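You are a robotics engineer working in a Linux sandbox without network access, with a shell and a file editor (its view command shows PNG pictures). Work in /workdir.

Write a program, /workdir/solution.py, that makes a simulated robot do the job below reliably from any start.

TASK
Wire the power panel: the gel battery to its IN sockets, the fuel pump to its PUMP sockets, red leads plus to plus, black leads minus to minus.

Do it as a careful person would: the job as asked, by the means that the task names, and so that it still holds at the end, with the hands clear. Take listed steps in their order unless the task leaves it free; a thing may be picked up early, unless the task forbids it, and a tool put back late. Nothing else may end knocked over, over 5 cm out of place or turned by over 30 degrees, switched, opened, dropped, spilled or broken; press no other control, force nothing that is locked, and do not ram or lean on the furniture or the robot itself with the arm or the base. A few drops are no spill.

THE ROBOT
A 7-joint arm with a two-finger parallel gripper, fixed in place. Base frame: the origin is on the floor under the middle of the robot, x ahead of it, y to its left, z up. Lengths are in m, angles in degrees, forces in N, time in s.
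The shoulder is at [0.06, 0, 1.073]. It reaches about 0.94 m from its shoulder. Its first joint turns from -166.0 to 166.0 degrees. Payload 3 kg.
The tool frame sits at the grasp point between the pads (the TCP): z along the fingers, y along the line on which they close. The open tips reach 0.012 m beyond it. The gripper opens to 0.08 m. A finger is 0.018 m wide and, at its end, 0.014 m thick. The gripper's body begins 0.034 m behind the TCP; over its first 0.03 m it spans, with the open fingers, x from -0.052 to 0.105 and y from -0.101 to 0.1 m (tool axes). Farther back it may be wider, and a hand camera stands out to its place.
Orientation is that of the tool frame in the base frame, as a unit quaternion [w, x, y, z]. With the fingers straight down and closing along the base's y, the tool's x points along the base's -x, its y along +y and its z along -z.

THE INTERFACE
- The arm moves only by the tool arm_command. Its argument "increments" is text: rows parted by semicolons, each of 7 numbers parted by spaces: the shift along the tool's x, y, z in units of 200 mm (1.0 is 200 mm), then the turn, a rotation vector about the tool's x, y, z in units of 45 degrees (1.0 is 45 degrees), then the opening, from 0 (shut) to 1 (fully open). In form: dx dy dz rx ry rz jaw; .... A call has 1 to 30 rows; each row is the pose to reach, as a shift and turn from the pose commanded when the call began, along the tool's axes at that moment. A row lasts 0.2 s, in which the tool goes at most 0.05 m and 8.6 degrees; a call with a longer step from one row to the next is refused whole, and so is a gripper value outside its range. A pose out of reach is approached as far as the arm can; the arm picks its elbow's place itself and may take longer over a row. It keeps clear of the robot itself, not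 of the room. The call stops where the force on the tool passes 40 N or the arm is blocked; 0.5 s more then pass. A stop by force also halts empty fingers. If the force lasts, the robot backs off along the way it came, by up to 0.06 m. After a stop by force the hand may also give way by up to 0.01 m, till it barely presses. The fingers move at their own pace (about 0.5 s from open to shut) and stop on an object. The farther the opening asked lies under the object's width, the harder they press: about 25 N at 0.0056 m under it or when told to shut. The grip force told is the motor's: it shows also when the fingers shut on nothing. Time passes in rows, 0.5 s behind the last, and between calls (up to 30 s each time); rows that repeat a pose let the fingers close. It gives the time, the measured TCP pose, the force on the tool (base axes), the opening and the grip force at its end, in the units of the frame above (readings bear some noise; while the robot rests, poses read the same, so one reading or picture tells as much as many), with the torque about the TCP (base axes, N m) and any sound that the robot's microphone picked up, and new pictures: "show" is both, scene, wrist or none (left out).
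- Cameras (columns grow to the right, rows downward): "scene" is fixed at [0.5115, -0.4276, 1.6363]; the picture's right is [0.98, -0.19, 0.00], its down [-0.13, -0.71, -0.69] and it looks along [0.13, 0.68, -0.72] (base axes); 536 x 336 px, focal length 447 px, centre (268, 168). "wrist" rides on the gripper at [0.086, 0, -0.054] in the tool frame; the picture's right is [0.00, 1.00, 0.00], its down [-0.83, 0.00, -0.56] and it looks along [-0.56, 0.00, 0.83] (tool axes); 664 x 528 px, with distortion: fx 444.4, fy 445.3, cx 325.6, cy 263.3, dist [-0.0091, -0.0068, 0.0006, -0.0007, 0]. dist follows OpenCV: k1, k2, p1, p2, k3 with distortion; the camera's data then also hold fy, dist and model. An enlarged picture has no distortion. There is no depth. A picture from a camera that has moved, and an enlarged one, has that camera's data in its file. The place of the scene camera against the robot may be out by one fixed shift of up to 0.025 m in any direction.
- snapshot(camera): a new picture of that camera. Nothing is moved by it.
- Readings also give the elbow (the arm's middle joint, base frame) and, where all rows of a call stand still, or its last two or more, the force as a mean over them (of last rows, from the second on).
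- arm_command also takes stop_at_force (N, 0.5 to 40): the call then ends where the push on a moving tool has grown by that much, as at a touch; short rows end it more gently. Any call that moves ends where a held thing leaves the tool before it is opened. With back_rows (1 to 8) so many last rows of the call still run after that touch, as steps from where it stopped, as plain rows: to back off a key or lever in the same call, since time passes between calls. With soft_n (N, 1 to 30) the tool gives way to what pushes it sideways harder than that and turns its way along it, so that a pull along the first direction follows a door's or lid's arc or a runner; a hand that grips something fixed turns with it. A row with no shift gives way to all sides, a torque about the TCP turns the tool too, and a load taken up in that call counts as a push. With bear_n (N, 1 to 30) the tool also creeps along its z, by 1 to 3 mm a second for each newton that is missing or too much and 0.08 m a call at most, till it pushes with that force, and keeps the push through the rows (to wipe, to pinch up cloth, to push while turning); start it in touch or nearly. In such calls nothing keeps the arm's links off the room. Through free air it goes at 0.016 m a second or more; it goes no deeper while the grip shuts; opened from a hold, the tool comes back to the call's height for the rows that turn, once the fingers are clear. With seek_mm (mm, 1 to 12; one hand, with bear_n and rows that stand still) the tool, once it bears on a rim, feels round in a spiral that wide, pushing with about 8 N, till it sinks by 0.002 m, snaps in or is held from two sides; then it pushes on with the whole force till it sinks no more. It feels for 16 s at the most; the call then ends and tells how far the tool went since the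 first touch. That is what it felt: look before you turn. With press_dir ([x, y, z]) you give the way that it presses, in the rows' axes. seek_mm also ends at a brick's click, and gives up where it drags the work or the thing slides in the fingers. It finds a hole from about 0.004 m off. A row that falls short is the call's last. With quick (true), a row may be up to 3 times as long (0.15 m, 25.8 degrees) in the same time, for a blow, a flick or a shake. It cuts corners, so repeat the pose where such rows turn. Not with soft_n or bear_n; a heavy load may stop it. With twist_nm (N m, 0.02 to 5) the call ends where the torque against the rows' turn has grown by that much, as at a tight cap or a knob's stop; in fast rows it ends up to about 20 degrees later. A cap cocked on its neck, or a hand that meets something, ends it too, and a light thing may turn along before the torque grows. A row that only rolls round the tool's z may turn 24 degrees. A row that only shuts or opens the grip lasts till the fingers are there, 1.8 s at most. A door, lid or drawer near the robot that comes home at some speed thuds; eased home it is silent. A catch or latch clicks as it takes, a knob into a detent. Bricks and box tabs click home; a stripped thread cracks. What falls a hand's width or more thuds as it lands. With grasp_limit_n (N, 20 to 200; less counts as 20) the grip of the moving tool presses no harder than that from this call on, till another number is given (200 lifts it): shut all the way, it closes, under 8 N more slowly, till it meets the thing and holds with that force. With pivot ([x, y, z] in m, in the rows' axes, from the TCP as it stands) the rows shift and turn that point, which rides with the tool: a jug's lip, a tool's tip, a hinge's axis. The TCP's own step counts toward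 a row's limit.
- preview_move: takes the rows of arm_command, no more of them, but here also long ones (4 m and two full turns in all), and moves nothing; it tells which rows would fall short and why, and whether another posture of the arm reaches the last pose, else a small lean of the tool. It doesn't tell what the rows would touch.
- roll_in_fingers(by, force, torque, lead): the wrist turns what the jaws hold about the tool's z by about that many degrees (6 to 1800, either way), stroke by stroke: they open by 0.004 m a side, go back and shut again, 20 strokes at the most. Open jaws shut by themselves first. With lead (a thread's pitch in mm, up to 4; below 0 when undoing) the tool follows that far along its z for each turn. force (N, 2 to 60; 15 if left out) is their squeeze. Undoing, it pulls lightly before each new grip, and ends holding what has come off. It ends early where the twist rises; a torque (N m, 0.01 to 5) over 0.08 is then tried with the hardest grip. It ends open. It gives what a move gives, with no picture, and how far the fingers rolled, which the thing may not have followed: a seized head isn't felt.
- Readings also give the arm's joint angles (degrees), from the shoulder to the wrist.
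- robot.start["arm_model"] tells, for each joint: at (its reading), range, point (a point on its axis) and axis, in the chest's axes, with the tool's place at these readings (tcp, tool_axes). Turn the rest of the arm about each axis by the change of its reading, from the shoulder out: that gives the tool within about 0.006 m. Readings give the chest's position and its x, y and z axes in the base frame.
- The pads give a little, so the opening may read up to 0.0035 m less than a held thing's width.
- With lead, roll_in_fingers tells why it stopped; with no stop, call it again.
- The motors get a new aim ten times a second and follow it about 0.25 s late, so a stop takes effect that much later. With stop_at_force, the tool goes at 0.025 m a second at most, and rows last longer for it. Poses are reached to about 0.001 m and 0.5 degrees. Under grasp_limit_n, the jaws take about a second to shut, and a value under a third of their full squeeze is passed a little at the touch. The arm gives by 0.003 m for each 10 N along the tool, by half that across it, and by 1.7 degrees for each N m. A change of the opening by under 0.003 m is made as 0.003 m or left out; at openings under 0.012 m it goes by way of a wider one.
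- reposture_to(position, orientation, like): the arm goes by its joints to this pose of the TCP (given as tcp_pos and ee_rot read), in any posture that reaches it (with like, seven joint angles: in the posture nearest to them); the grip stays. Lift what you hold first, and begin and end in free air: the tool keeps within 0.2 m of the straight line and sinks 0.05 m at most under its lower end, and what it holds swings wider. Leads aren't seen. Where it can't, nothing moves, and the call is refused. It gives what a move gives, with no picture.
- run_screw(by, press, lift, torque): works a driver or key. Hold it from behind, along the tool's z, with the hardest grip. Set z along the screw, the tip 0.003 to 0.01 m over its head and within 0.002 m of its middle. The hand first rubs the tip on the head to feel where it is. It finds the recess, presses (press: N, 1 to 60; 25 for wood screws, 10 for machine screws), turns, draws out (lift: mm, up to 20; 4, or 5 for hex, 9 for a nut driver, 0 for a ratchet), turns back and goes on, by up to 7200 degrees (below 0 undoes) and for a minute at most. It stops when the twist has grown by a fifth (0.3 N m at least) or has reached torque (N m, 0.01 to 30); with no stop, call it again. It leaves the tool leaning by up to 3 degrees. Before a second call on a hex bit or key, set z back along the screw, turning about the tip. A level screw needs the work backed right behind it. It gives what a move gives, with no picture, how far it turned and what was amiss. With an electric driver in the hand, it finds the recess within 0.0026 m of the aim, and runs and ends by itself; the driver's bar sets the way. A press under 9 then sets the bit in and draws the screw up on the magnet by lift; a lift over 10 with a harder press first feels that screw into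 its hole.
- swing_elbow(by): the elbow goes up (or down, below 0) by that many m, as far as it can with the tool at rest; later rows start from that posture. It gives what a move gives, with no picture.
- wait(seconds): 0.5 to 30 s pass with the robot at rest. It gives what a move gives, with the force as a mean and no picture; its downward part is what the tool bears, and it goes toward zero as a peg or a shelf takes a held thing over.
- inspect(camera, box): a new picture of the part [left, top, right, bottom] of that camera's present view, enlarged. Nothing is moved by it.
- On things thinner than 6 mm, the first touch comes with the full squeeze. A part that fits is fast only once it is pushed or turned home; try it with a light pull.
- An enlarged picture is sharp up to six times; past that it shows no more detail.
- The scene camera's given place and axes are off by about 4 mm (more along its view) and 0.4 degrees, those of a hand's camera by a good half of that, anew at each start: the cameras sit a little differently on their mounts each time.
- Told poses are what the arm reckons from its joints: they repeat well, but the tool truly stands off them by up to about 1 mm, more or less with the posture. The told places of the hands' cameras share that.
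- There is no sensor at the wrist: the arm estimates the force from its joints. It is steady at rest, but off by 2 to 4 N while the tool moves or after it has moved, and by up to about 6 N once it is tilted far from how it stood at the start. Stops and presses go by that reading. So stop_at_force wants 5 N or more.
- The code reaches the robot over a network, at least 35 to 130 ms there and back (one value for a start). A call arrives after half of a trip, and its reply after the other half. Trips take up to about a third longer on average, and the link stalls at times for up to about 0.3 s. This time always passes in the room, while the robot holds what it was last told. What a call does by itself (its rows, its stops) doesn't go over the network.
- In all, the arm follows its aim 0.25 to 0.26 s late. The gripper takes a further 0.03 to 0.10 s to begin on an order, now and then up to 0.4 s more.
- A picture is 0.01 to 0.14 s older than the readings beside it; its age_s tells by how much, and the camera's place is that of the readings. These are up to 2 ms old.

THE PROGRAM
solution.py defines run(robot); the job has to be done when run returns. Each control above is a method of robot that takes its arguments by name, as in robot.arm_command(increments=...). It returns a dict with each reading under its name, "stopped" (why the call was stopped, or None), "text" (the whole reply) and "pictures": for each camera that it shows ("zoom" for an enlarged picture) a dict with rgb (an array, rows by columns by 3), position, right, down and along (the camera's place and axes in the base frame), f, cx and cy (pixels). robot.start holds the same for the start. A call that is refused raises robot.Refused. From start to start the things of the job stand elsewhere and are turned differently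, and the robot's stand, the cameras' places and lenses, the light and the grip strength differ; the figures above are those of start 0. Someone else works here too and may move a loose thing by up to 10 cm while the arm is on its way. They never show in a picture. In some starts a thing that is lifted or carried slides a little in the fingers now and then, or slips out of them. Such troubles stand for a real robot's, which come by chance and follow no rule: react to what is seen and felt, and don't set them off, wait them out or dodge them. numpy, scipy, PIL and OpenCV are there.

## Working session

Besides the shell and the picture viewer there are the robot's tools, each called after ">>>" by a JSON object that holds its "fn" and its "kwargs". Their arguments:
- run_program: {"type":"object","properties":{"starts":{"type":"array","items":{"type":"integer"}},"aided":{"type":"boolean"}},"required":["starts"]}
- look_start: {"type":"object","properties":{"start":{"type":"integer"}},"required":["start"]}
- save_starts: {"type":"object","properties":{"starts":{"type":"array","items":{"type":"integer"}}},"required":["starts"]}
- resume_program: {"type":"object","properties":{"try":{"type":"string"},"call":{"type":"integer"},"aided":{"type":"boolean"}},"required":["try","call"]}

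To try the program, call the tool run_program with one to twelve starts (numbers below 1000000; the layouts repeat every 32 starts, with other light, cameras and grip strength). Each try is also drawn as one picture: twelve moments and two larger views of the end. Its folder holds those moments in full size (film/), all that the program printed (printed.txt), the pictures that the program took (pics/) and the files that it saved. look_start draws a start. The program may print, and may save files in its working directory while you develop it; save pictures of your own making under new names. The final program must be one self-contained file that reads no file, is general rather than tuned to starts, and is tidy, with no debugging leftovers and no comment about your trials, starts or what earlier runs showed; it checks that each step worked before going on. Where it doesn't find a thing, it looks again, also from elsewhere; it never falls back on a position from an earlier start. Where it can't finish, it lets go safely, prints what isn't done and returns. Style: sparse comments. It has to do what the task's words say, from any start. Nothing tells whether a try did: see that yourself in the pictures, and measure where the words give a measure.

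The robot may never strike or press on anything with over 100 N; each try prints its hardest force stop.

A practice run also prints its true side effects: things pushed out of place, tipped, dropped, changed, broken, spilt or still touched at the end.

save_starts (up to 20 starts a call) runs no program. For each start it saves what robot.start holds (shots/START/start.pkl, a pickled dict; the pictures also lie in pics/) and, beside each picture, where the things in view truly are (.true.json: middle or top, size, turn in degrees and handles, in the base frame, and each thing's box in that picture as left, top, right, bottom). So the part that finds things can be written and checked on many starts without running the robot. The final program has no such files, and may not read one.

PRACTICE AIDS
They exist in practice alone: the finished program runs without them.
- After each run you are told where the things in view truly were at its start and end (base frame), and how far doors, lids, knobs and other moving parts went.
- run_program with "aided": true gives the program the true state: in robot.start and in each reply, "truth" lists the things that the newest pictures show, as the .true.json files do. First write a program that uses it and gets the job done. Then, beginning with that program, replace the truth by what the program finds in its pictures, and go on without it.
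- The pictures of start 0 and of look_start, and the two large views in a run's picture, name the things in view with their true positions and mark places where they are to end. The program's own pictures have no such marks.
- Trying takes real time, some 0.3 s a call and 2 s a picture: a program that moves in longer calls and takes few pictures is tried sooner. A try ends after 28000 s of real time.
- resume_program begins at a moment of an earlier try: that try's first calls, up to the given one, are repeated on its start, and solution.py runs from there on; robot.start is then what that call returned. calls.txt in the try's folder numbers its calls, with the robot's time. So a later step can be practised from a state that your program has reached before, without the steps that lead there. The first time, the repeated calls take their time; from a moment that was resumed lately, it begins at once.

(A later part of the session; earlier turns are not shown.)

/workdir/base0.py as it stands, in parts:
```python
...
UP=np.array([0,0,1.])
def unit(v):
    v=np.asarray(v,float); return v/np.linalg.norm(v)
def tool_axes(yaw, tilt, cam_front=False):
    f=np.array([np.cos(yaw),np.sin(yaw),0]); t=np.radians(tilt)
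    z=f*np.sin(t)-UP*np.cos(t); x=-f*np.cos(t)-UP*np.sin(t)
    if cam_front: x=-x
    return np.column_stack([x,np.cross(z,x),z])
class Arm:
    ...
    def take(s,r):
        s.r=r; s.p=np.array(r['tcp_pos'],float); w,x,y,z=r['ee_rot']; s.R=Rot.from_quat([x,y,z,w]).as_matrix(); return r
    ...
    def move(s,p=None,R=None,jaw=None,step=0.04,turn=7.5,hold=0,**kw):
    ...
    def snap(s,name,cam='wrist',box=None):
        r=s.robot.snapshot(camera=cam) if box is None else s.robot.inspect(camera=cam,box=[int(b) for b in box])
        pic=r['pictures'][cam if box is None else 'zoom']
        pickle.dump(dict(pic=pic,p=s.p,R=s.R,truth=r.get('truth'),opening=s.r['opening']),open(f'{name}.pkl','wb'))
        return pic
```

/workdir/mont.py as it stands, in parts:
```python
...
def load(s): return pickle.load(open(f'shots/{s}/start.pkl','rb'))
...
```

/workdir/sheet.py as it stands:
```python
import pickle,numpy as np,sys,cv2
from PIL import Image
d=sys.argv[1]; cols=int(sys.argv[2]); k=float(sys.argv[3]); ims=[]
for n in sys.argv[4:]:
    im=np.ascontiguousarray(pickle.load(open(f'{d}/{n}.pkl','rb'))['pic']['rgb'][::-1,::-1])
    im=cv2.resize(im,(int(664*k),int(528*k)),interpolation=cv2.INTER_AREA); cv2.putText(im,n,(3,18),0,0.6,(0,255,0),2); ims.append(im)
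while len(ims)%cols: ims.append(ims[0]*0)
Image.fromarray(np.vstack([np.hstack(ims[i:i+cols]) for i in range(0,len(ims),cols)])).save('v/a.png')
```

View /workdir/runs/005_start0/film.png

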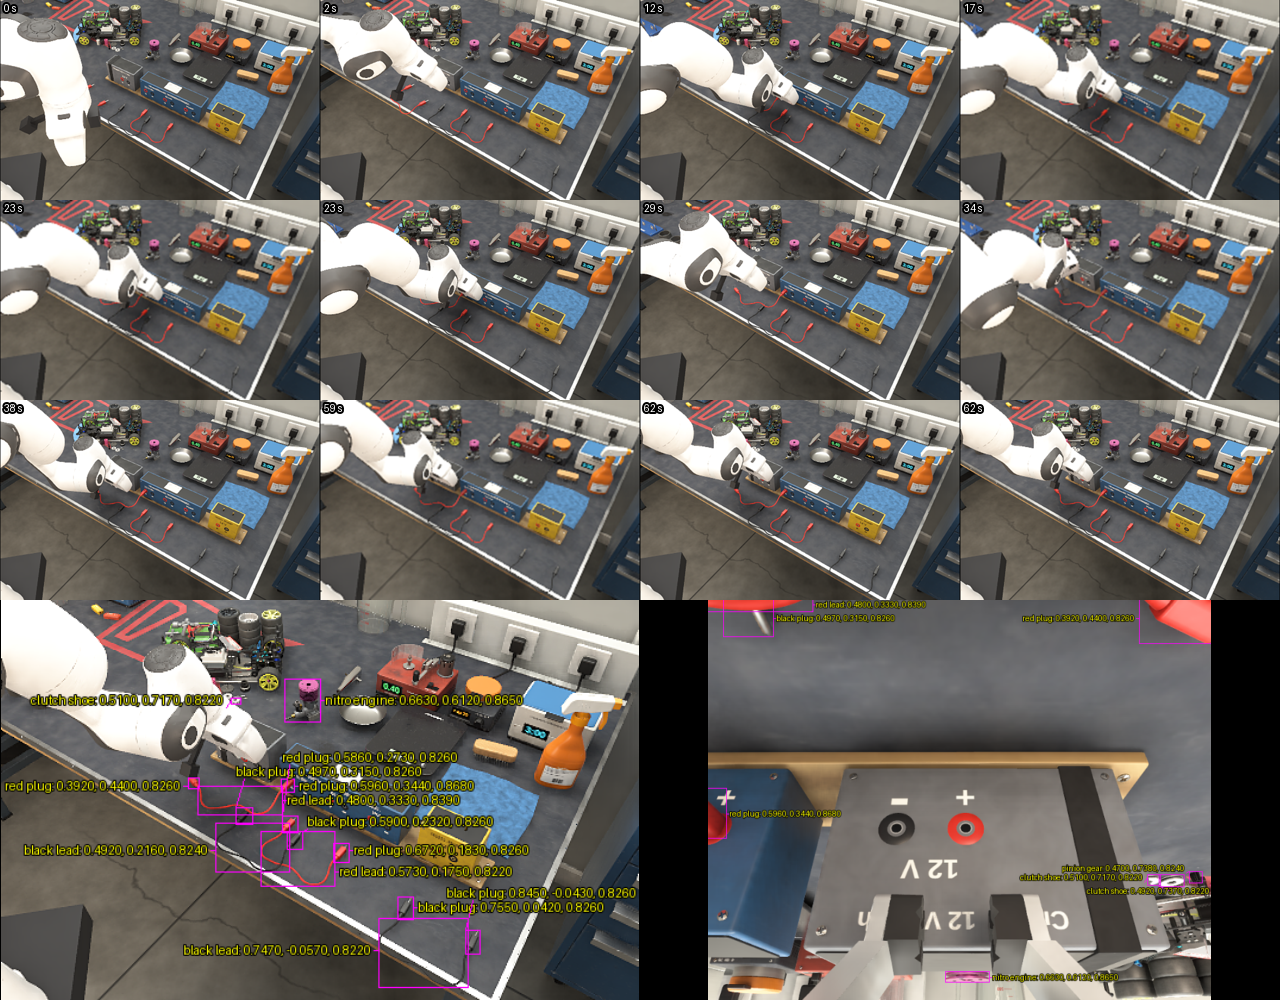

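```bash
cd /workdir; cat > e3.py <<'E'
import time
def run(robot):
    a=Arm(robot)
    S0=np.array([0.669,0.2817,0.8670]); u=unit([0.7367-0.5155,0.2151-0.4387,0]); f=np.cross(UP,u); yaw=np.arctan2(f[1],f[0]); B=np.array([u,f,UP]).T
    TILT=22
    np.set_printoptions(precision=1)
    def rep(n,r): print(n,f'{r["time"]:.1f}','p',(a.p-S0)@B*1000,'F',np.array(r['contact_force'])@B,'o',r['opening'],(r['stopped'] or '')[:60], [l for l in r['text'].split('\n') if not any(l.startswith(k) for k in ['time','tcp','ee_','contact','moment','opening','grip_','joint','elbow','chest','stops so','mean'])])
    def plugs(name,uc):
        a.move(S0-0.07*f+0.2*UP+uc*u,tool_axes(yaw,-5),jaw=1)
        a.snap(name); T=pickle.load(open(name+'.pkl','rb'))['truth']; out=[]
        for t in T:
            if 'plug' in t['name']:
                q=(np.array(t['centre'])-S0)@B*1000; out.append((t,q))
        print('   ',' | '.join(f"{t['name'][0]} {q[0]:.0f} {q[1]:.0f} {q[2]:.0f} y{t['yaw']+45:.0f} t{t['tilt']}" for t,q in out))
        return out
    k=0
    for col,guess,du,mode in [('red',-350,-0.220,'bear'),('red',-228,-0.095,'seek'),('black',-20,-0.061,'stop'),('black',-145,-0.186,'bear'),('red',-52,0.095,'seek'),('red',72,0.229,'stop'),('black',355,0.263,'bear'),('black',231,0.129,'stop')]:
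        T=plugs(f'o{k}',(guess/1000+du)/2)
        t,q=min([(t,q) for t,q in T if t['name']==col+' plug' and t['centre'][2]<0.85],key=lambda t:abs(t[1][0]-guess))
        py=np.radians(t['yaw']+90); d=np.array([np.cos(py),np.sin(py),0])
        g=np.array(t['centre'])-0.012*d; g[2]=0.82+0.0165
        k+=1
        if -(g-S0)@f<0.101*abs(np.sin(py-yaw))+0.015: print('skip',q); continue
        R=tool_axes(py,TILT)
        a.move(g+0.06*UP,R,jaw=0.35,hold=1); a.snap(f'a{k}')
        a.move(g,R,step=0.015,hold=1)
        rep('shut',a.move(jaw=0,hold=3))
        a.move(g+0.04*UP,R,step=0.02)
        goal=S0+du*u-0.021*f+0.0105*UP; R=tool_axes(yaw,TILT)
        a.move(goal-0.035*f,R,step=0.02,hold=1); a.snap(f'd{k}'); a.snap(f'z{k}',box=[325-83,370,325+83,502])
        rep('pre2',a.move(goal-0.017*f,R,step=0.01,hold=1))
        row=a.row(a.p,a.R,0)
        if mode=='bear': r=a.take(robot.arm_command(increments='; '.join([row]*10),bear_n=25,press_dir=list(a.R.T@f)))
        if mode=='seek': r=a.take(robot.arm_command(increments='; '.join([row]*3),bear_n=25,seek_mm=4,press_dir=list(a.R.T@f)))
        if mode=='stop': r=a.move(goal+0.008*f,R,step=0.001,stop_at_force=25)
        rep(mode,r)
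        rep('pull',a.move(a.p-0.009*f,step=0.001,stop_at_force=6))
        row=a.row(a.p,a.R,0)
        rep('again',a.take(robot.arm_command(increments='; '.join([row]*6),bear_n=22,press_dir=list(a.R.T@f))))
        rep('open',a.move(jaw=0.26,hold=2))
        a.move(a.p+0.05*UP-0.03*f,hold=1); a.snap(f'h{k}')
    plugs('o8',-0.15);plugs('o9',0.15)
E
cat base0.py e3.py > solution.py
```

```text
(no output)
```

>>> {"fn": "run_program", "kwargs": {"starts": [0], "aided": true}}

```text
start 0: the program ran to its end; ended at 209 s after 140 calls; force stops 10, the hardest at 55 N; side effects: none; picture: runs/006_start0/film.png
truly, at the start (base frame, m): red plug middle [0.369, 0.465, 0.826], turned -63.0 degrees; red plug middle [0.425, 0.355, 0.826], turned -63.0 degrees; black lead middle [0.492, 0.216, 0.824]; black plug middle [0.497, 0.315, 0.826], turned -42.0 degrees; black plug middle [0.59, 0.232, 0.826], turned -42.0 degrees; red lead middle [0.573, 0.175, 0.822]; red plug middle [0.586, 0.273, 0.826], turned -46.0 degrees; red plug middle [0.672, 0.183, 0.826], turned -46.0 degrees; black lead middle [0.747, -0.057, 0.822]; black plug middle [0.755, 0.042, 0.826], turned -43.0 degrees; black plug middle [0.845, -0.043, 0.826], turned -43.0 degrees
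truly, at the end (base frame, m): red lead middle [0.511, 0.374, 0.871]; red plug middle [0.508, 0.433, 0.868], turned -45.0 degrees; red plug middle [0.596, 0.345, 0.868], turned -45.0 degrees; black lead middle [0.753, 0.074, 0.843]; black plug middle [0.707, 0.148, 0.826], turned -51.0 degrees; black plug middle [0.795, 0.118, 0.826], turned -17.0 degrees; red lead middle [0.614, 0.166, 0.822]; red plug middle [0.644, 0.269, 0.826], turned -49.0 degrees; red plug middle [0.671, 0.182, 0.826], turned -15.0 degrees; black lead middle [0.747, 0.072, 0.838]; black plug middle [0.744, 0.174, 0.829], turned -37.0 degrees; black plug middle [0.845, 0.086, 0.867], turned -44.0 degrees; shop rag middle [0.975, 0.245, 0.823], its own corners [[0.832, 0.24, 0.823], [0.975, 0.104, 0.823], [1.112, 0.247, 0.824], [0.97, 0.383, 0.823]], 100% lying open; bench scale tare button middle [0.894, 0.371, 0.839], slid to -0.0 (shut 0.0, open 0.002)
truly, parts that move: bench scale tare button slides from 0 (shut) to 2 (open) mm: -0 at the start, -0 to -0 on the way, -0 at the end; degreaser spray trigger turns from 0 (shut) to 20 (open) degrees: -0 at the start, -0 to -0 on the way, -0 at the end
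r -96 -7 1 y0 t90 | b -186 -9 1 y3 t89 | b -61 -9 3 y9 t82 | r -9 -27 -41 y-4 t90 | r 73 -68 -41 y27 t90 | b 231 -107 -41 y2 t90 | b 355 -103 -41 y2 t90
shut 139.1 p [  6.7 -60.9   7.1] F [-27.1   4.5  -0.4] o 0.0031  []
pre2 142.7 p [  5.1 -49.5   0. ] F [-16.7   1.3  -0.3] o 0.0026 stopped in row 4: the force on the tool passed its limit at  ['stopped in row 4: the force on the tool passed its limit at 46 N (the readings are from after the stop); the commanded pose is now the measured one']
stop 147.8 p [  5.5 -42.7  -0.5] F [-14.8  -0.2   0.2] o 0.0022 stopped in row 23: the force on the tool passed its limit at ['stopped in row 23: the force on the tool passed its limit at 40 N (the readings are from after the stop); the commanded pose is now the measured one']
pull 150.4 p [  5.8 -52.3  -1. ] F [-17.7   2.6   0. ] o 0.002  []
again 152.2 p [  5.8 -31.3  -0.7] F [-20.  -13.1   1.3] o 0.0018  []
open 155.1 p [ -0.8 -31.4  -1. ] F [-0.4  0.8 -0.6] o 0.0209  []
    r -221 -8 1 y0 t90 | r -96 -7 1 y0 t90 | b -183 -17 2 y13 t87 | b -60 -11 3 y14 t83 | r -9 -27 -41 y-4 t90 | r 73 -68 -41 y27 t90 | b 231 -107 -41 y2 t90 | b 355 -103 -41 y2 t90
shut 164.3 p [ 355.2 -114.8  -30.3] F [ 0.1 -1.3 -0.2] o 0.0112  []
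pre2 168.8 p [262.5 -37.7   9.6] F [ 0.1 -1.2 -0.7] o 0.0112  []
bear 171.3 p [264.  -23.7  10.8] F [ -8.2 -25.4   3.4] o 0.0112  []
pull 173.9 p [263.8 -23.8  10.6] F [ 1.1  0.6 -0.4] o 0.0112  []
again 175.8 p [264.  -23.6  10.8] F [ -5.8 -21.8   3.7] o 0.0112  []
open 177.6 p [265.1 -23.4  10. ] F [ 0.2 -0.9 -0.3] o 0.0211  []
    r -221 -8 1 y0 t90 | r -96 -7 1 y0 t90 | b 198 -125 -41 y52 t85 | b 209 -23 -40 y178 t78 | r -9 -27 -41 y-4 t90 | r 72 -69 -41 y30 t90 | b 232 -108 -41 y-4 t90 | b 263 -13 0 y0 t92
shut 186.0 p [ 230.9 -119.   -23.1] F [-3.2  1.6 12.8] o 0.0108  []
pre2 190.7 p [128.7 -38.   10.2] F [-0.5 -1.8 -1.1] o 0.0108  []
stop 196.3 p [129.8 -14.9  11.1] F [ 0.5 -8.1  1.3] o 0.011  []
pull 198.8 p [129.2 -21.8  10.3] F [-0.9  0.4 -1. ] o 0.011  []
again 200.7 p [129.6 -14.4  10.1] F [ -4.2 -19.9   2.7] o 0.011  []
open 203.0 p [129.4 -14.5  10.4] F [-0.1 -1.5 -0.4] o 0.0209  []
    r -221 -8 1 y0 t90 | r -96 -7 1 y0 t90 | b 122 -67 -41 y-6 t90 | b 205 -26 -41 y28 t90 | r -9 -27 -41 y-4 t90 | r 72 -69 -41 y30 t90 | b 129 -22 -38 y8 t95 | b 263 -13 0 y1 t92
    r -221 -8 1 y0 t90 | r -96 -7 1 y0 t90 | b 122 -67 -41 y-6 t90 | b 205 -26 -41 y28 t90 | r -9 -27 -41 y-4 t90 | r 72 -69 -41 y30 t90 | b 129 -22 -38 y8 t95 | b 263 -13 0 y1 t92
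```

```bash
cd /workdir; d=$(ls -d runs/*_start0 | tail -1); cut -c1-230 $d/printed.txt; python3 sheet.py $d 4 0.62 o1 o2 o3 o4 o5 o6 o7 o9
```

```text
    r -341 -84 -41 y-18 t90 | r -224 -122 -41 y-18 t90 | b -145 -99 -41 y3 t90 | b -20 -91 -41 y3 t88 | r -52 -65 -41 y-1 t90 | r 72 -67 -41 y-1 t90 | b 231 -107 -41 y2 t90 | b 355 -103 -41 y2 t90
shut 8.6 p [-344.3  -96.3  -31.2] F [-1.  -0.4 -0.7] o 0.0112  []
pre2 13.4 p [-220.3  -38.5    9.9] F [-0.5 -0.6 -0.4] o 0.0112  []
bear 16.0 p [-220.1  -20.8   10.6] F [  0.3 -25.2   4.2] o 0.0112  ['heard: snap']
pull 18.5 p [-220.   -21.1   10.4] F [ 0.6 -0.6 -1.1] o 0.0112 stopped in row 9: the force on the tool changed by as much a ["stopped in row 9: the force on the tool changed by as much as was asked; the commanded pose now lies on 
again 20.3 p [-220.1  -20.8   10.5] F [  0.7 -19.2   2.9] o 0.0112  []
open 22.1 p [-220.   -20.9   10.6] F [ 0.1 -0.5 -1.1] o 0.0213  []
    r -221 -8 1 y0 t90 | r -222 -124 -41 y7 t90 | b -145 -99 -41 y3 t90 | b -20 -91 -41 y3 t88 | r -52 -65 -41 y-1 t90 | r 72 -67 -41 y-1 t90 | b 231 -107 -41 y2 t90 | b 355 -103 -41 y2 t90
shut 30.4 p [-221.4 -135.8  -29.6] F [-2.6 -0.9  3.5] o 0.0112  []
pre2 35.4 p [-95.5 -37.7  10.8] F [-0.6 -0.  -0.6] o 0.0112  []
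seek 39.2 p [-95.2 -19.3  11.8] F [-1.3 -2.6 -0.7] o 0.0112 stopped in row 3: it sank and bears again, or is held from t ['the tool went since the first touch: [0.0107, 0.0106, 0.0005]', 'heard: snap', 'stopped in row 3: it sank a
pull 40.8 p [-95.2 -19.5  11.8] F [-0.8 -1.4 -0.7] o 0.0112 stopped in row 5: the force on the tool changed by as much a ["stopped in row 5: the force on the tool changed by as much as was asked; the commanded pose now lies on the
again 42.5 p [-95.1 -19.2  11.9] F [ -2.9 -21.7   4.1] o 0.0112  []
open 44.4 p [-95.1 -19.3  11.9] F [-0.8 -1.1  0.1] o 0.0211  []
    r -221 -8 1 y0 t90 | r -96 -7 1 y0 t90 | b -145 -99 -41 y3 t90 | b -20 -91 -41 y3 t88 | r -52 -65 -41 y-1 t90 | r 72 -67 -41 y-1 t90 | b 231 -107 -41 y2 t90 | b 355 -103 -41 y2 t90
shut 52.6 p [ -20.  -103.1  -30.8] F [-0.3  0.1  1.7] o 0.0112  []
pre2 57.1 p [-60.6 -38.5  11. ] F [ 0.1 -1.1 -0.5] o 0.0112  []
stop 62.9 p [-61.1 -18.5  11.6] F [ -1.9 -18.8   4.7] o 0.0112  ['heard: snap']
pull 65.5 p [-61.1 -18.8  11.3] F [-0.5 -1.5  0.2] o 0.0112 stopped in row 10: the force on the tool changed by as much  ["stopped in row 10: the force on the tool changed by as much as was asked; the commanded pose now lies on th
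again 67.3 p [-61.1 -18.4  11.2] F [ -2.9 -21.5   5.5] o 0.0112  []
open 68.9 p [-61.1 -18.5  11.2] F [-0.1 -1.5 -0.1] o 0.0211  []
    r -221 -8 1 y0 t90 | r -96 -7 1 y0 t90 | b -145 -99 -41 y-1 t90 | b -62 -7 1 y0 t90 | r -52 -65 -41 y-1 t90 | r 72 -67 -41 y-1 t90 | b 231 -107 -41 y2 t90 | b 355 -103 -41 y2 t90
shut 77.5 p [-144.9 -111.   -30.6] F [-0.6 -0.4  0.1] o 0.0121  []
pre2 81.6 p [-186.   -38.1   10.6] F [-0.3 -2.2 -0.6] o 0.0121  []
bear 84.2 p [-185.4  -19.5   10.8] F [  0.  -14.8   3.8] o 0.0117  ['heard: snap']
pull 86.4 p [-185.3  -20.4   11.1] F [-0.8 -2.5 -0.3] o 0.0117 stopped in row 8: the force on the tool changed by as much a ["stopped in row 8: the force on the tool changed by as much as was asked; the commanded pose now lies on 
again 88.2 p [-185.3  -19.2   11. ] F [ -1.1 -20.2   5.7] o 0.0119  []
open 90.3 p [-185.   -19.5   11.1] F [ 0.4 -1.3 -0.5] o 0.0207  []
    r -221 -8 1 y0 t90 | r -96 -7 1 y0 t90 | b -188 -9 1 y-1 t90 | b -62 -7 1 y0 t90 | r -52 -65 -41 y-1 t90 | r 72 -67 -41 y-1 t90 | b 231 -107 -41 y2 t90 | b 355 -103 -41 y2 t90
shut 99.0 p [-52.5 -77.9 -31.1] F [-1.9 -0.8 -0.9] o 0.0112  []
pre2 105.7 p [  1.3 -49.3  -0.7] F [-9.7 -1.8  0.1] o 0.0112 stopped in row 5: the force on the tool passed its limit at  ['stopped in row 5: the force on the tool passed its limit at 50 N (the readings are from after the stop); t
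seek 124.7 p [-12.  -35.7   2. ] F [ -3.9 -10.8  -1.9] o 0.0112  ['the tool went since the first touch: [-0.0051, 0.0108, 0.003]']
pull 127.3 p [-10.8 -41.2   4.1] F [-1.1 -1.1 -1.1] o 0.0112  []
again 129.1 p [-11.4 -35.1   3.2] F [ -4.1 -25.2   3.1] o 0.0112  []
open 131.4 p [-12.  -35.7   3.1] F [-0.4 -1.4 -0.4] o 0.0211  []
    r -221 -8 1 y0 t90 | r -96 -7 1 y0 t90 | b -186 -9 1 y3 t89 | b -61 -9 3 y9 t82 | r -9 -27 -41 y-4 t90 | r 73 -68 -41 y27 t90 | b 231 -107 -41 y2 t90 | b 355 -103 -41 y2 t90
shut 139.1 p [  6.7 -60.9   7.1] F [-27.1   4.5  -0.4] o 0.0031  []
pre2 142.7 p [  5.1 -49.5   0. ] F [-16.7   1.3  -0.3] o 0.0026 stopped in row 4: the force on the tool passed its limit at  ['stopped in row 4: the force on the tool passed its limit at 46 N (the readings are from after the stop)
stop 147.8 p [  5.5 -42.7  -0.5] F [-14.8  -0.2   0.2] o 0.0022 stopped in row 23: the force on the tool passed its limit at ['stopped in row 23: the force on the tool passed its limit at 40 N (the readings are from after the stop
pull 150.4 p [  5.8 -52.3  -1. ] F [-17.7   2.6   0. ] o 0.002  []
again 152.2 p [  5.8 -31.3  -0.7] F [-20.  -13.1   1.3] o 0.0018  []
open 155.1 p [ -0.8 -31.4  -1. ] F [-0.4  0.8 -0.6] o 0.0209  []
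    r -221 -8 1 y0 t90 | r -96 -7 1 y0 t90 | b -183 -17 2 y13 t87 | b -60 -11 3 y14 t83 | r -9 -27 -41 y-4 t90 | r 73 -68 -41 y27 t90 | b 231 -107 -41 y2 t90 | b 355 -103 -41 y2 t90
shut 164.3 p [ 355.2 -114.8  -30.3] F [ 0.1 -1.3 -0.2] o 0.0112  []
pre2 168.8 p [262.5 -37.7   9.6] F [ 0.1 -1.2 -0.7] o 0.0112  []
bear 171.3 p [264.  -23.7  10.8] F [ -8.2 -25.4   3.4] o 0.0112  []
pull 173.9 p [263.8 -23.8  10.6] F [ 1.1  0.6 -0.4] o 0.0112  []
again 175.8 p [264.  -23.6  10.8] F [ -5.8 -21.8   3.7] o 0.0112  []
open 177.6 p [265.1 -23.4  10. ] F [ 0.2 -0.9 -0.3] o 0.0211  []
    r -221 -8 1 y0 t90 | r -96 -7 1 y0 t90 | b 198 -125 -41 y52 t85 | b 209 -23 -40 y178 t78 | r -9 -27 -41 y-4 t90 | r 72 -69 -41 y30 t90 | b 232 -108 -41 y-4 t90 | b 263 -13 0 y0 t92
shut 186.0 p [ 230.9 -119.   -23.1] F [-3.2  1.6 12.8] o 0.0108  []
pre2 190.7 p [128.7 -38.   10.2] F [-0.5 -1.8 -1.1] o 0.0108  []
stop 196.3 p [129.8 -14.9  11.1] F [ 0.5 -8.1  1.3] o 0.011  []
pull 198.8 p [129.2 -21.8  10.3] F [-0.9  0.4 -1. ] o 0.011  []
again 200.7 p [129.6 -14.4  10.1] F [ -4.2 -19.9   2.7] o 0.011  []
open 203.0 p [129.4 -14.5  10.4] F [-0.1 -1.5 -0.4] o 0.0209  []
    r -221 -8 1 y0 t90 | r -96 -7 1 y0 t90 | b 122 -67 -41 y-6 t90 | b 205 -26 -41 y28 t90 | r -9 -27 -41 y-4 t90 | r 72 -69 -41 y30 t90 | b 129 -22 -38 y8 t95 | b 263 -13 0 y1 t92
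    r -221 -8 1 y0 t90 | r -96 -7 1 y0 t90 | b 122 -67 -41 y-6 t90 | b 205 -26 -41 y28 t90 | r -9 -27 -41 y-4 t90 | r 72 -69 -41 y30 t90 | b 129 -22 -38 y8 t95 | b 263 -13 0 y1 t92
```

View /workdir/v/a.png

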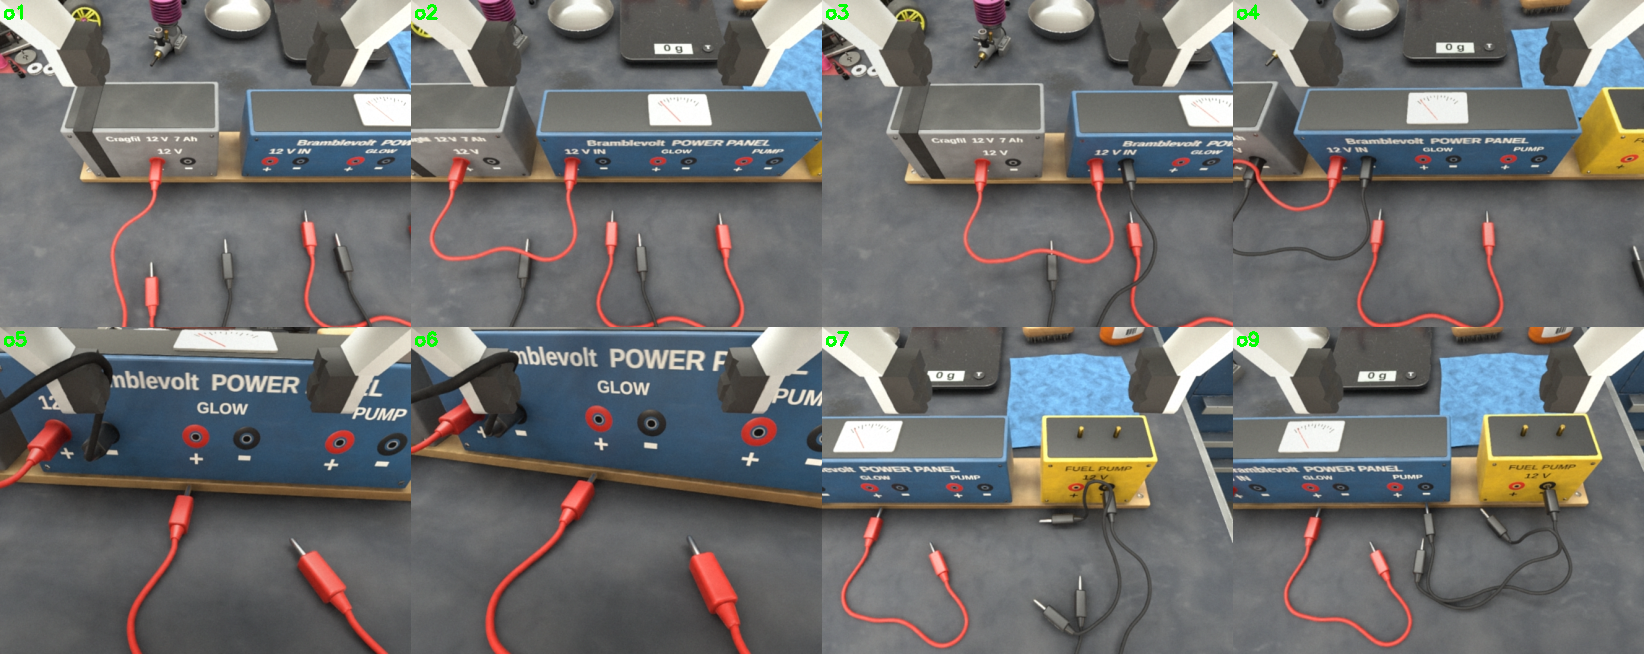

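```bash
cd /workdir; python3 sheet.py runs/006_start0 4 0.62 z1 z2 z3 z4 a2 a3 a4 d4
```

```text
(no output)
```

View /workdir/v/a.png

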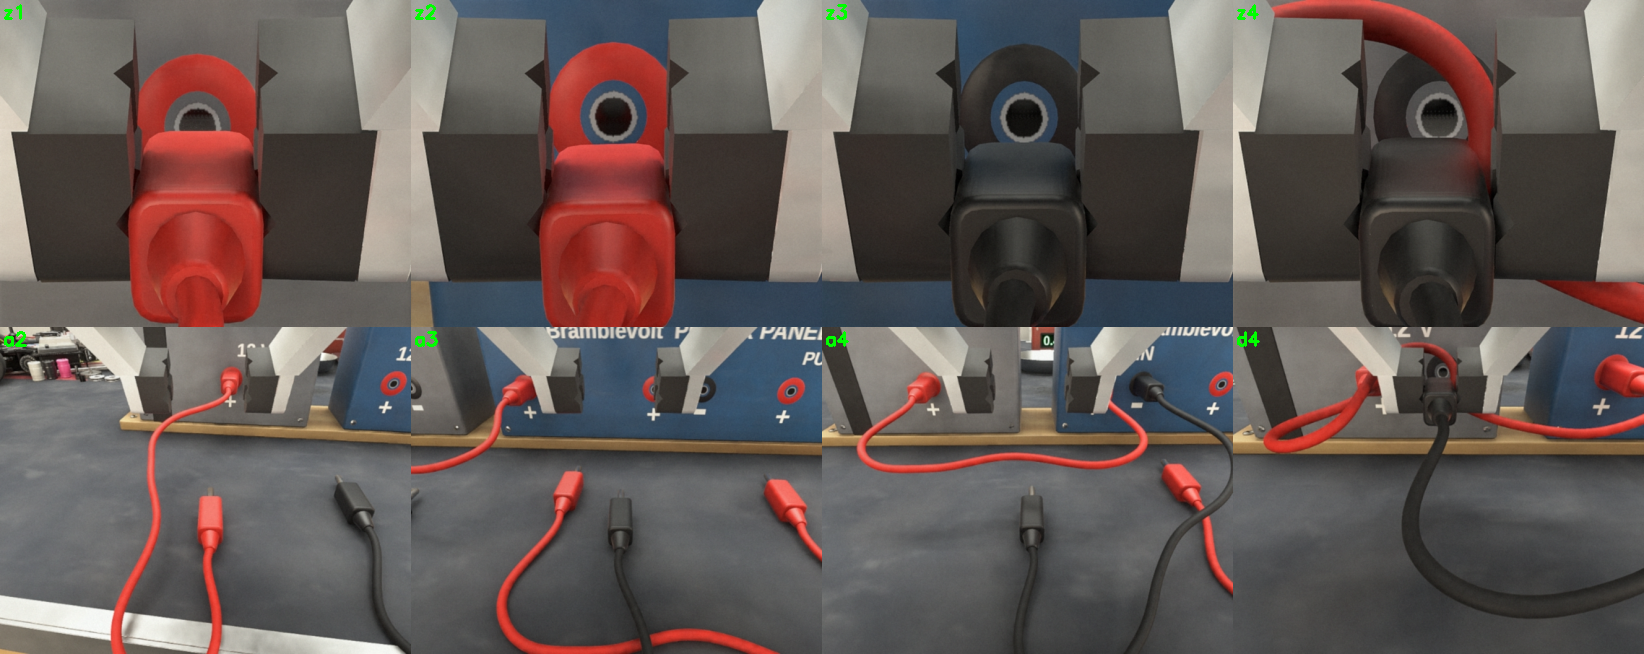

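```bash
mkdir -p /workdir/src; cd /workdir; cat > src/a_head.py <<'E'
"""Wire the power panel: battery to IN, fuel pump to PUMP, red to plus, black to minus.

Lengths are in metres. The fixture frame has its origin on the bench under the GLOW plus
socket, x along the row of boxes, y into their front faces and z up.
"""
import heapq
import itertools

import cv2
import numpy as np
from scipy import ndimage
from scipy.optimize import least_squares, minimize
from scipy.spatial.transform import Rotation

UP = np.array([0.0, 0.0, 1.0])
BENCH_HEIGHT = 0.82
SOCKET_HEIGHT = 0.047
PAIR_PITCH = 0.034
PLUS_X = {"battery": -0.220, "IN": -0.095, "GLOW": 0.0, "PUMP": 0.095, "pump": 0.229}

E
cat > src/b_cam.py <<'E'

def turn_z(angle):
    c, s = np.cos(angle), np.sin(angle)
    return np.array([[c, -s, 0.0], [s, c, 0.0], [0.0, 0.0, 1.0]])


def grid(*axes):
    return np.stack(np.meshgrid(*axes, indexing="ij"), -1).reshape(-1, len(axes))


class Frame:
    def __init__(self, origin=(0.0, 0.0, 0.0), yaw=0.0):
        self.origin, self.yaw, self.axes = np.array(origin, float), yaw, turn_z(yaw)

    def local(self, point):
        return (np.asarray(point, float) - self.origin) @ self.axes

    def world(self, point):
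        return self.origin + np.asarray(point, float) @ self.axes.T


class View:
    """A picture with its camera, placed in the given frame."""

    def __init__(self, picture, frame=Frame(), shift=(0.0, 0.0, 0.0)):
        self.picture = picture
        self.rgb = np.asarray(picture["rgb"], np.float32)
        u, _, vt = np.linalg.svd(np.array([picture[k] for k in ("right", "down", "along")], float))
        self.axes = u @ vt @ frame.axes
        self.eye = frame.local(picture["position"]) + np.asarray(shift) @ self.axes
        self.focal = np.array([picture["f"], picture.get("fy", picture["f"])])
        self.centre = np.array([picture["cx"], picture["cy"]])
        self.dist = np.array(picture.get("dist", np.zeros(5)), float)

    def pixels(self, points):
        q = (np.asarray(points, float) - self.eye) @ self.axes.T
        depth = np.maximum(q[..., 2], 1e-3)
        x, y = q[..., 0] / depth, q[..., 1] / depth
        r2 = np.minimum(x * x + y * y, 2.0)
        k1, k2, p1, p2, k3 = self.dist
        gain = 1 + r2 * (k1 + r2 * (k2 + r2 * k3))
        xd = x * gain + 2 * p1 * x * y + p2 * (r2 + 2 * x * x)
        yd = y * gain + p1 * (r2 + 2 * y * y) + 2 * p2 * x * y
        return np.stack([xd, yd], -1) * self.focal + self.centre

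    def rays(self, pixels):
        matrix = np.array([[self.focal[0], 0, self.centre[0]], [0, self.focal[1], self.centre[1]], [0, 0, 1]])
        flat = cv2.undistortPoints(np.array(pixels, float).reshape(-1, 1, 2), matrix, self.dist).reshape(-1, 2)
        return (np.c_[flat, np.ones(len(flat))] @ self.axes).reshape(np.shape(pixels)[:-1] + (3,))

    def on_plane(self, pixels, axis, level):
        rays = self.rays(pixels)
        return self.eye + rays * ((level - self.eye[axis]) / rays[..., axis])[..., None]

    def sees(self, points, margin=0):
        px = self.pixels(points)
        return np.all((px >= margin) & (px <= np.array(self.rgb.shape[1::-1]) - 1 - margin), -1)

    def sample(self, points, image=None):
        return pick(self.rgb if image is None else image, self.pixels(points))


def pick(image, pixels):
    """Bilinear values of an image at any array of pixels."""
    flat = np.clip(pixels, -10, 4000).astype(np.float32).reshape(-1, 2)
    rows = np.pad(flat, ((0, -len(flat) % 512), (0, 0))).reshape(-1, 512, 2)
    values = cv2.remap(image, rows, None, cv2.INTER_LINEAR, borderMode=cv2.BORDER_REPLICATE)
    return values.reshape((-1,) + image.shape[2:])[:len(flat)].reshape(pixels.shape[:-1] + image.shape[2:])


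def blur(image, sigma):
    return cv2.GaussianBlur(image, (0, 0), sigma)


def ramp(value, low, high):
    return np.clip((value - low) / (high - low), 0, 1)


def redness(rgb):
    return (rgb[..., 0] - np.maximum(rgb[..., 1], rgb[..., 2])) / (rgb[..., 0] + 25)

E
cat > src/c_fix.py <<'E'

def find_fixture(view):
    """Rough frame of the row of boxes, from the yellow pump and the blue panel beside it."""
    rgb = blur(view.rgb, 0.8)
    red, green, blue = np.moveaxis(rgb, -1, 0)
    top = rgb.max(-1) + 20
    yellow = ramp((green - blue) / top, 0.3, 0.45) * ramp(green / (red + 1), 0.62, 0.72)
    navy = ramp((blue - red) / top, 0.15, 0.35)
    plain = 1 - ramp(np.ptp(rgb, axis=-1) / top, 0.15, 0.3)
    wood = ramp((red - blue) / top, 0.15, 0.3)
    maps = [blur(m, 1.0) for m in (yellow, navy, plain, wood)]
    heights = [0.02, 0.05, 0.08]
    parts = [
        (0, grid(np.linspace(0.198, 0.293, 6), [0], heights), 2.0),
        (1, grid(np.linspace(-0.116, 0.151, 12), [0], heights), 2.0),
        (2, grid(np.linspace(-0.11, 0.145, 10), [0.012, 0.045], [0.097]), 1.0),
        (2, grid(np.linspace(0.205, 0.285, 4), [0.012, 0.035], [0.097]), 0.5),
        (2, grid(np.linspace(-0.295, -0.16, 6), [0], heights), 0.5),
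        (2, grid(np.linspace(-0.12, 0.3, 12), [-0.022], [0]), 1.0),
        (3, grid(np.linspace(-0.31, 0.31, 14), [-0.005], [0.006]), 0.5),
    ]

    def best_of(poses):
        cos, sin = np.cos(poses[:, 2:]), np.sin(poses[:, 2:])
        total = np.zeros(len(poses))
        for index, points, weight in parts:
            x, y, z = points.T
            world = np.stack([poses[:, :1] + cos * x - sin * y, poses[:, 1:2] + sin * x + cos * y,
                              np.tile(BENCH_HEIGHT + z, (len(poses), 1))], -1)
            total += weight * (view.sample(world, maps[index]) * view.sees(world)).mean(1)
        facing = (poses[:, 1] - view.eye[1]) * cos[:, 0] - (poses[:, 0] - view.eye[0]) * sin[:, 0] > 0
        total *= facing / sum(weight for *_, weight in parts)
        return total.max(), poses[total.argmax()]

    count, _, stats, centres = cv2.connectedComponentsWithStats((yellow > 0.5).astype(np.uint8))
    found = []
    for k in sorted(range(1, count), key=lambda k: -stats[k, cv2.CC_STAT_AREA])[:4]:
        pump = view.on_plane(centres[k], 2, BENCH_HEIGHT + 0.055)
        if np.hypot(*pump[:2]) > 1.3:
            continue
        dx, dy, yaw = grid(np.arange(0.215, 0.28, 0.01), np.arange(-0.02, 0.041, 0.01), np.radians(np.arange(0, 360, 2))).T
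        poses = np.c_[pump[0] - np.cos(yaw) * dx + np.sin(yaw) * dy, pump[1] - np.sin(yaw) * dx - np.cos(yaw) * dy, yaw]
        steps = np.arange(-4, 5)
        found.append(best_of(best_of(poses)[1] + grid(steps * 0.003, steps * 0.003, steps * 0.008)))
    score, pose = max(found, key=lambda item: item[0], default=(0, None))
    return (Frame([pose[0], pose[1], BENCH_HEIGHT], pose[2]), score) if score > 0.6 else (None, score)

E
cat > mk.sh <<'E'
#!/bin/bash
cd /workdir; cat src/[a-x]_*.py > lib.py
E
chmod +x mk.sh; ./mk.sh; python3 - <<'E'
import pickle,time,json
from lib import *
np.set_printoptions(precision=3,suppress=True,linewidth=200)
for s in range(32):
    d=pickle.load(open(f'shots/{s}/start.pkl','rb')); t=time.time()
    fr,sc=find_fixture(View(d['pictures']['scene'])); fw,sw=find_fixture(View(d['pictures']['wrist']))
    T=json.load(open(f'shots/{s}/pics/000_scene.true.json'))['things']
    P=sorted([(fr.local(x['centre']),x) for x in T if 'plug' in x['name']],key=lambda a:a[0][0])
    print(s,fr.origin[:2],f'{np.degrees(fr.yaw)-360:.1f} {sc:.2f} w{sw:.2f}',(fw.origin-fr.origin)[:2] if fw else '',' '.join(f"{x['name'][0]}{p[0]*1000:.0f},{-p[1]*1000:.0f},{x['yaw']-np.degrees(fr.yaw)+360:.0f}" for p,x in P))
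E
```

```text
0 [0.672 0.294] -44.0 0.89 w0.61 [-0.01  -0.032] r-337,87,-19 r-220,128,-19 b-140,106,2 r-47,75,-2 b-16,101,2 r77,80,-2 b235,123,1 b359,122,1
1 [0.616 0.278] -44.9 0.91 w0.92 [-0.013  0.004] r-349,98,-22 r-234,146,-22 b-41,86,2 r15,129,5 b83,83,2 r138,117,5 b260,60,25 b373,8,25
2 [0.682 0.353] -45.1 0.87 w0.56  r-304,90,-26 r-193,144,-26 b-140,80,-5 b-17,92,-5 r40,92,-7 r163,106,-7 b227,84,12 b348,57,12
3 [0.569 0.333] -44.0 0.88 w0.90 [-0.007 -0.015] r-341,155,8 r-218,139,8 b-16,91,-5 r22,97,3 b106,102,-4 r146,93,2 b201,154,32 b307,89,32
4 [0.673 0.293] -44.9 0.85 w0.60  r-330,155,18 r-212,116,18 b-163,84,2 b-40,79,2 r51,92,-16 r170,126,-16 b260,81,-18 b378,119,-17
5 [0.578 0.387] -44.5 0.88 w0.52  r-315,77,-5 r-191,87,-5 b-135,119,3 r-73,98,-8 b-11,111,3 r50,114,-8 b130,138,-13 b251,164,-13
6 [0.651 0.387] -44.0 0.89 w0.84 [-0.02  -0.002] r-316,71,-15 r-196,103,-15 b-80,100,-15 r24,73,-5 b45,135,-17 b103,84,3 r133,51,-1 b226,79,3
7 [0.643 0.376] -44.5 0.89 w0.83 [-0.009  0.007] r-243,65,-7 b-183,74,14 r-126,86,-6 b-65,50,17 r11,71,9 r132,50,9 b176,107,-19 b293,146,-19
8 [0.656 0.277] -44.0 0.89 w0.69 [-0.01   0.029] r-242,108,-2 b-169,64,-15 r-118,111,-2 b-49,96,-15 r-13,41,-6 r110,54,-6 b223,55,0 b347,54,0
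9 [0.553 0.34 ] -43.5 0.90 w0.91 [ 0.02 -0.02] r-286,144,-5 r-163,156,-5 b-145,97,3 b-20,90,4 r43,78,6 r167,66,6 b300,93,33 b405,26,33
10 [0.635 0.256] -44.9 0.74 w0.61 [ 0.003 -0.012] r-344,141,14 r-224,111,10 b-178,78,-13 b-57,107,-13 r37,63,-24 r150,114,-24 b232,83,-27 b342,140,-27
11 [0.67  0.439] -44.5 0.89 w0.83 [ 0.001 -0.019] r-334,131,26 r-223,77,26 b-30,93,0 r13,96,7 b94,94,-1 r137,87,6 b208,112,-12 b329,138,-12
12 [0.671 0.351] -44.6 0.90 w0.90 [-0.001  0.005] r-326,69,9 r-204,49,9 b-126,103,14 b-5,74,14 r36,80,11 r158,58,11 b200,107,12 b322,82,12
13 [0.594 0.298] -43.5 0.89 w0.84 [ 0.006 -0.02 ] r-321,133,-0 r-197,135,-0 b-96,74,-35 b6,145,-35 r53,89,-6 r176,102,-6 b213,122,-17 b332,158,-17
14 [0.689 0.352] -45.1 0.86 w0.89 [-0.02   0.001] r-239,120,20 r-122,78,20 b-22,66,-33 r49,66,-12 b82,133,-32 b124,73,-31 r170,93,-12 b230,137,-31
15 [0.607 0.298] -44.0 0.89 w0.61 [-0.015 -0.032] r-362,112,7 r-239,97,7 b-132,127,-7 b-8,141,-7 r46,102,-22 b148,75,4 r160,148,-22 b271,66,4
16 [0.647 0.323] -44.9 0.88 w0.74 [-0.017  0.   ] r-347,60,-19 r-230,100,-19 b-127,133,-1 r-54,96,-18 b-3,135,-1 r64,135,-18 b130,122,11 b253,98,11
17 [0.594 0.354] -44.6 0.87 w0.48  r-207,43,-1 b-145,77,-14 r-83,46,-1 b-25,109,-15 r54,78,-12 r175,103,-12 b239,128,18 b357,90,19
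18 [0.6   0.432] -45.1 0.86 w0.55  r-224,103,-2 b-153,71,-8 r-100,107,-2 b-30,90,-8 r18,117,19 r134,75,19 b259,148,33 b364,82,33
19 [0.521 0.357] -45.1 0.87 w0.93 [ 0.017 -0.009] r-351,114,23 r-237,65,23 b-41,77,1 r31,136,12 b82,75,1 r152,109,13 b258,86,29 b367,27,29
20 [0.716 0.315] -44.0 0.88 w0.53  r-262,123,-3 r-137,129,-3 b-129,69,-2 r-67,84,5 b-5,73,-2 r57,74,5 b191,125,18 b309,86,18
21 [0.647 0.378] -45.5 0.86 w0.51  r-362,91,18 r-244,55,18 b-64,46,-1 r-11,111,4 b59,48,-1 r113,102,4 b241,61,9 b363,41,9
22 [0.632 0.32 ] -44.9 0.84 w0.79 [ 0.006 -0.003] r-322,86,-3 r-198,92,-3 b-118,103,11 b3,80,11 r61,84,1 r185,82,1 b253,85,3 b377,79,3
23 [0.62  0.392] -44.5 0.90 w0.88 [ 0.022 -0.004] r-326,87,16 r-207,52,17 b-146,63,-23 b-32,113,-24 r42,67,-8 b104,90,1 r147,96,-5 b227,77,3
24 [0.635 0.303] -44.0 0.90 w0.86 [-0.002  0.016] r-344,73,-4 r-221,81,-4 b-132,45,-7 b-8,59,-7 r42,37,-3 b101,102,23 r167,45,-3 b215,55,23
25 [0.681 0.322] -44.5 0.86 w0.68 [ 0.02  -0.015] r-292,83,-22 r-177,128,-22 b-119,47,-4 b5,56,-4 r74,95,9 r196,75,5 b241,92,-25 b368,136,-31
26 [0.673 0.364] -45.5 0.89 w0.90 [ 0.01  -0.012] r-299,123,3 r-175,116,3 b-121,107,-12 b0,134,-12 r50,73,-23 r162,126,-25 b244,125,32 b350,60,32
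27 [0.668 0.352] -44.6 0.84 w0.61 [0.002 0.011] r-214,78,-15 r-94,111,-15 b-54,74,14 r13,69,2 b67,46,14 r137,66,2 b254,68,-28 b363,126,-28
28 [0.635 0.48 ] -44.0 0.89 w0.80 [ 0.007 -0.01 ] r-357,57,-20 r-241,101,-20 r-58,82,8 b-7,87,0 r65,65,8 b117,92,-3 b246,90,2 b371,87,2
29 [0.639 0.409] -44.9 0.90 w0.92 [ 0.006 -0.023] r-333,103,17 r-213,67,17 b-40,106,-5 r20,92,6 b84,119,-5 r143,78,6 b242,103,16 b362,70,16
30 [0.669 0.366] -45.1 0.89 w0.67 [ 0.001 -0.013] r-319,138,32 r-214,72,32 b-141,55,1 b-16,53,1 r32,100,0 r156,99,0 b258,81,-14 b378,110,-14
31 [0.619 0.465] -44.5 0.83 w0.85 [ 0.017 -0.012] r-329,76,7 r-205,60,7 b-153,75,7 b-29,59,7 r70,52,2 r194,48,2 b284,51,-28 b393,109,-28
```

```bash
cd /workdir; sed -i 's/if score > 0.6 else/if score > 0.7 else/' src/c_fix.py; cat > src/d_ring.py <<'E'

def peak(scores):
    """Place of the highest score, to a fraction of a cell."""
    index = np.array(np.unravel_index(scores.argmax(), scores.shape))
    place = index.astype(float)
    for axis, step in enumerate(np.eye(scores.ndim, dtype=int)):
        if 0 < index[axis] < scores.shape[axis] - 1:
            before, middle, after = (scores[tuple(index + k * step)] for k in (-1, 0, 1))
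            place[axis] += 0.5 * (before - after) / min(before - 2 * middle + after, -1e-9)
    return place


def find_ring(view, guess, reach, image, cell=0.0003):
    """Pixel at the middle of the socket ring near `guess`, where `image` is high on the ring."""
    half, span = round(0.012 / cell), round((0.012 + reach) / cell)
    radius = np.hypot(*np.ogrid[-half:half + 1, -half:half + 1]) * cell
    template = blur(((radius > 0.0045) & (radius < 0.009)).astype(np.float32), 1.5)
    steps = np.arange(-span, span + 1) * cell
    patch = view.sample(guess + grid(steps, [0], steps).reshape(len(steps), len(steps), 3), image)
    scores = cv2.matchTemplate(patch, template, cv2.TM_CCOEFF_NORMED)
    dx, dz = (peak(scores) - (span - half)) * cell
    centre = guess + [dx, 0, dz]
    return view.pixels(centre) if scores.max() > 0.7 and view.sees(centre, 25) else None


def refine_fixture(frame, views):
    """Fixture frame fitted to the red rings, or None if too few of them show."""
    seen = []
    for view in views:
        red = redness(view.rgb)
        for x in PLUS_X.values():
            ring = np.array([x, 0, SOCKET_HEIGHT])
            pixel = find_ring(view, ring, 0.035, red) if view.sees(ring) else None
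            if pixel is not None:
                seen.append((view, ring, pixel))
    if len({ring[0] for _, ring, _ in seen}) < 3:
        return None

    def errors(q):
        return np.concatenate([view.pixels(q[:3] + turn_z(q[3]) @ ring) - pixel for view, ring, pixel in seen])

    fit = least_squares(errors, np.zeros(4), loss="soft_l1", x_scale=0.01)
    return Frame(frame.world(fit.x[:3]), frame.yaw + fit.x[3]) if np.median(np.abs(fit.fun)) < 2 else None

E
cat > src/m_arm.py <<'E'

def hand_axes(yaw=0.0, tilt=0.0):
    """Tool axes in the fixture frame: fingers down and leant forward by `tilt`, camera behind them."""
    s, c = np.sin(tilt), np.cos(tilt)
    return turn_z(yaw) @ np.array([[0, -1, 0], [-c, 0, s], [-s, 0, -c]])


class Arm:
    """Motion and pictures, in the fixture frame."""

    def __init__(self, robot):
        self.robot, self.reply = robot, robot.start
        self.frame, self.camera_shift = Frame(), np.zeros(3)
        self.gap = min(robot.start["opening"], 0.08)

    @property
    def pos(self):
        return self.frame.local(self.reply["tcp_pos"])

    @property
    def axes(self):
        return self.frame.axes.T @ Rotation.from_quat(np.roll(self.reply["ee_rot"], -1)).as_matrix()

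    @property
    def force(self):
        return np.array(self.reply["contact_force"]) @ self.frame.axes

    def line(self, pos=None, axes=None, gap=None, step=0.045, rest=0, after=None):
        """Poses, one for each row, that lead straight to the given one."""
        path = list(after or [])
        pos0, axes0, gap0 = path[-1] if path else (self.pos, self.axes, self.gap)
        shift = np.zeros(3) if pos is None else np.asarray(pos, float) - pos0
        turn = np.zeros(3) if axes is None else Rotation.from_matrix(axes0.T @ axes).as_rotvec()
        count = max(1, int(np.ceil(max(np.linalg.norm(shift) / step, np.linalg.norm(turn) / 0.135))))
        for t in np.arange(1, count + 1) / count:
            path.append((pos0 + t * shift, axes0 @ Rotation.from_rotvec(t * turn).as_matrix(), gap0 if gap is None else gap))
        return path + path[-1:] * rest

    def follow(self, path, **options):
        """Run the poses; True if nothing stopped the arm."""
        while path:
            pos0, axes0 = self.pos, self.axes
            rows = [[*((pos - pos0) @ axes0 / 0.2), *(Rotation.from_matrix(axes0.T @ axes).as_rotvec() / (np.pi / 4)), gap / 0.08]
                    for pos, axes, gap in path[:30]]
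            self.reply = self.robot.arm_command(increments="; ".join(" ".join(f"{v:.5f}" for v in row) for row in rows), **options)
            self.gap, path = path[len(rows) - 1][2], path[30:]
            if self.reply["stopped"]:
                return False
        return True

    def move(self, pos=None, axes=None, gap=None, step=0.045, rest=0, **options):
        return self.follow(self.line(pos, axes, gap, step, rest), **options)

    def view(self, picture):
        return View(picture, self.frame, self.camera_shift)

    def look(self):
        return self.view(self.robot.snapshot(camera="wrist")["pictures"]["wrist"])

    def zoom(self, box):
        return self.view(self.robot.inspect(camera="wrist", box=[int(v) for v in box])["pictures"]["zoom"])

E
./mk.sh; cat > e4.py <<'E'
import pickle
def run(robot):
    arm=Arm(robot); D={'start':robot.start,'shots':{}}
    def shot(n,box=None):
        r=robot.snapshot(camera='wrist') if box is None else robot.inspect(camera='wrist',box=box)
        pic=r['pictures']['wrist' if box is None else 'zoom']
        D['shots'][n]=dict(pic=pic,reply={k:v for k,v in arm.reply.items() if k not in('pictures',)},truth=r.get('truth')); return pic
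    arm.frame,_=find_fixture(View(robot.start['pictures']['scene']))
    pics=[]
    for i,x in enumerate([-0.24,0.0,0.26]):
        ok=arm.move([x,-0.075,0.21],hand_axes(0,0),gap=0.08,rest=1); pics.append(shot(f's{i}'))
    arm.frame=refine_fixture(arm.frame,[arm.view(p) for p in pics]); D['frame']=(arm.frame.origin,arm.frame.yaw)
    print(arm.frame.origin.round(4),np.degrees(arm.frame.yaw).round(2))
    T={}
    for s in D['shots'].values():
        for t in s['truth']:
            if 'plug' in t['name']: T[tuple(t['centre'])]=t
    tilt=np.radians(20)
    for n in ['pump','PUMP','IN','battery']:
        p=arm.line([PLUS_X[n]+0.017,-0.045,0.075],hand_axes(0,tilt),rest=1)
        arm.follow(p); shot(n)
    P=sorted(T.values(),key=lambda t:arm.frame.local(t['centre'])[0])
    for i,t in enumerate(P):
        if t['name'][0]=='r' and i>1: continue
        c=arm.frame.local(t['centre']); yaw=np.radians(t['yaw'])-arm.frame.yaw; yaw=(yaw+np.pi)%(2*np.pi)-np.pi
        g=c+turn_z(yaw)@[0,-0.012,0]; g[2]=0.095
        if -g[1]<0.101*abs(np.sin(yaw))+0.025: g[2]=0.11; yaw*=0.3; g[1]=min(g[1],-0.06)
        arm.move(g,hand_axes(yaw,tilt),gap=0.026,rest=1); shot(f'h{i}')
    pickle.dump(D,open('data.pkl','wb'))
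E
cat lib.py e4.py > solution.py
```

```text
(no output)
```

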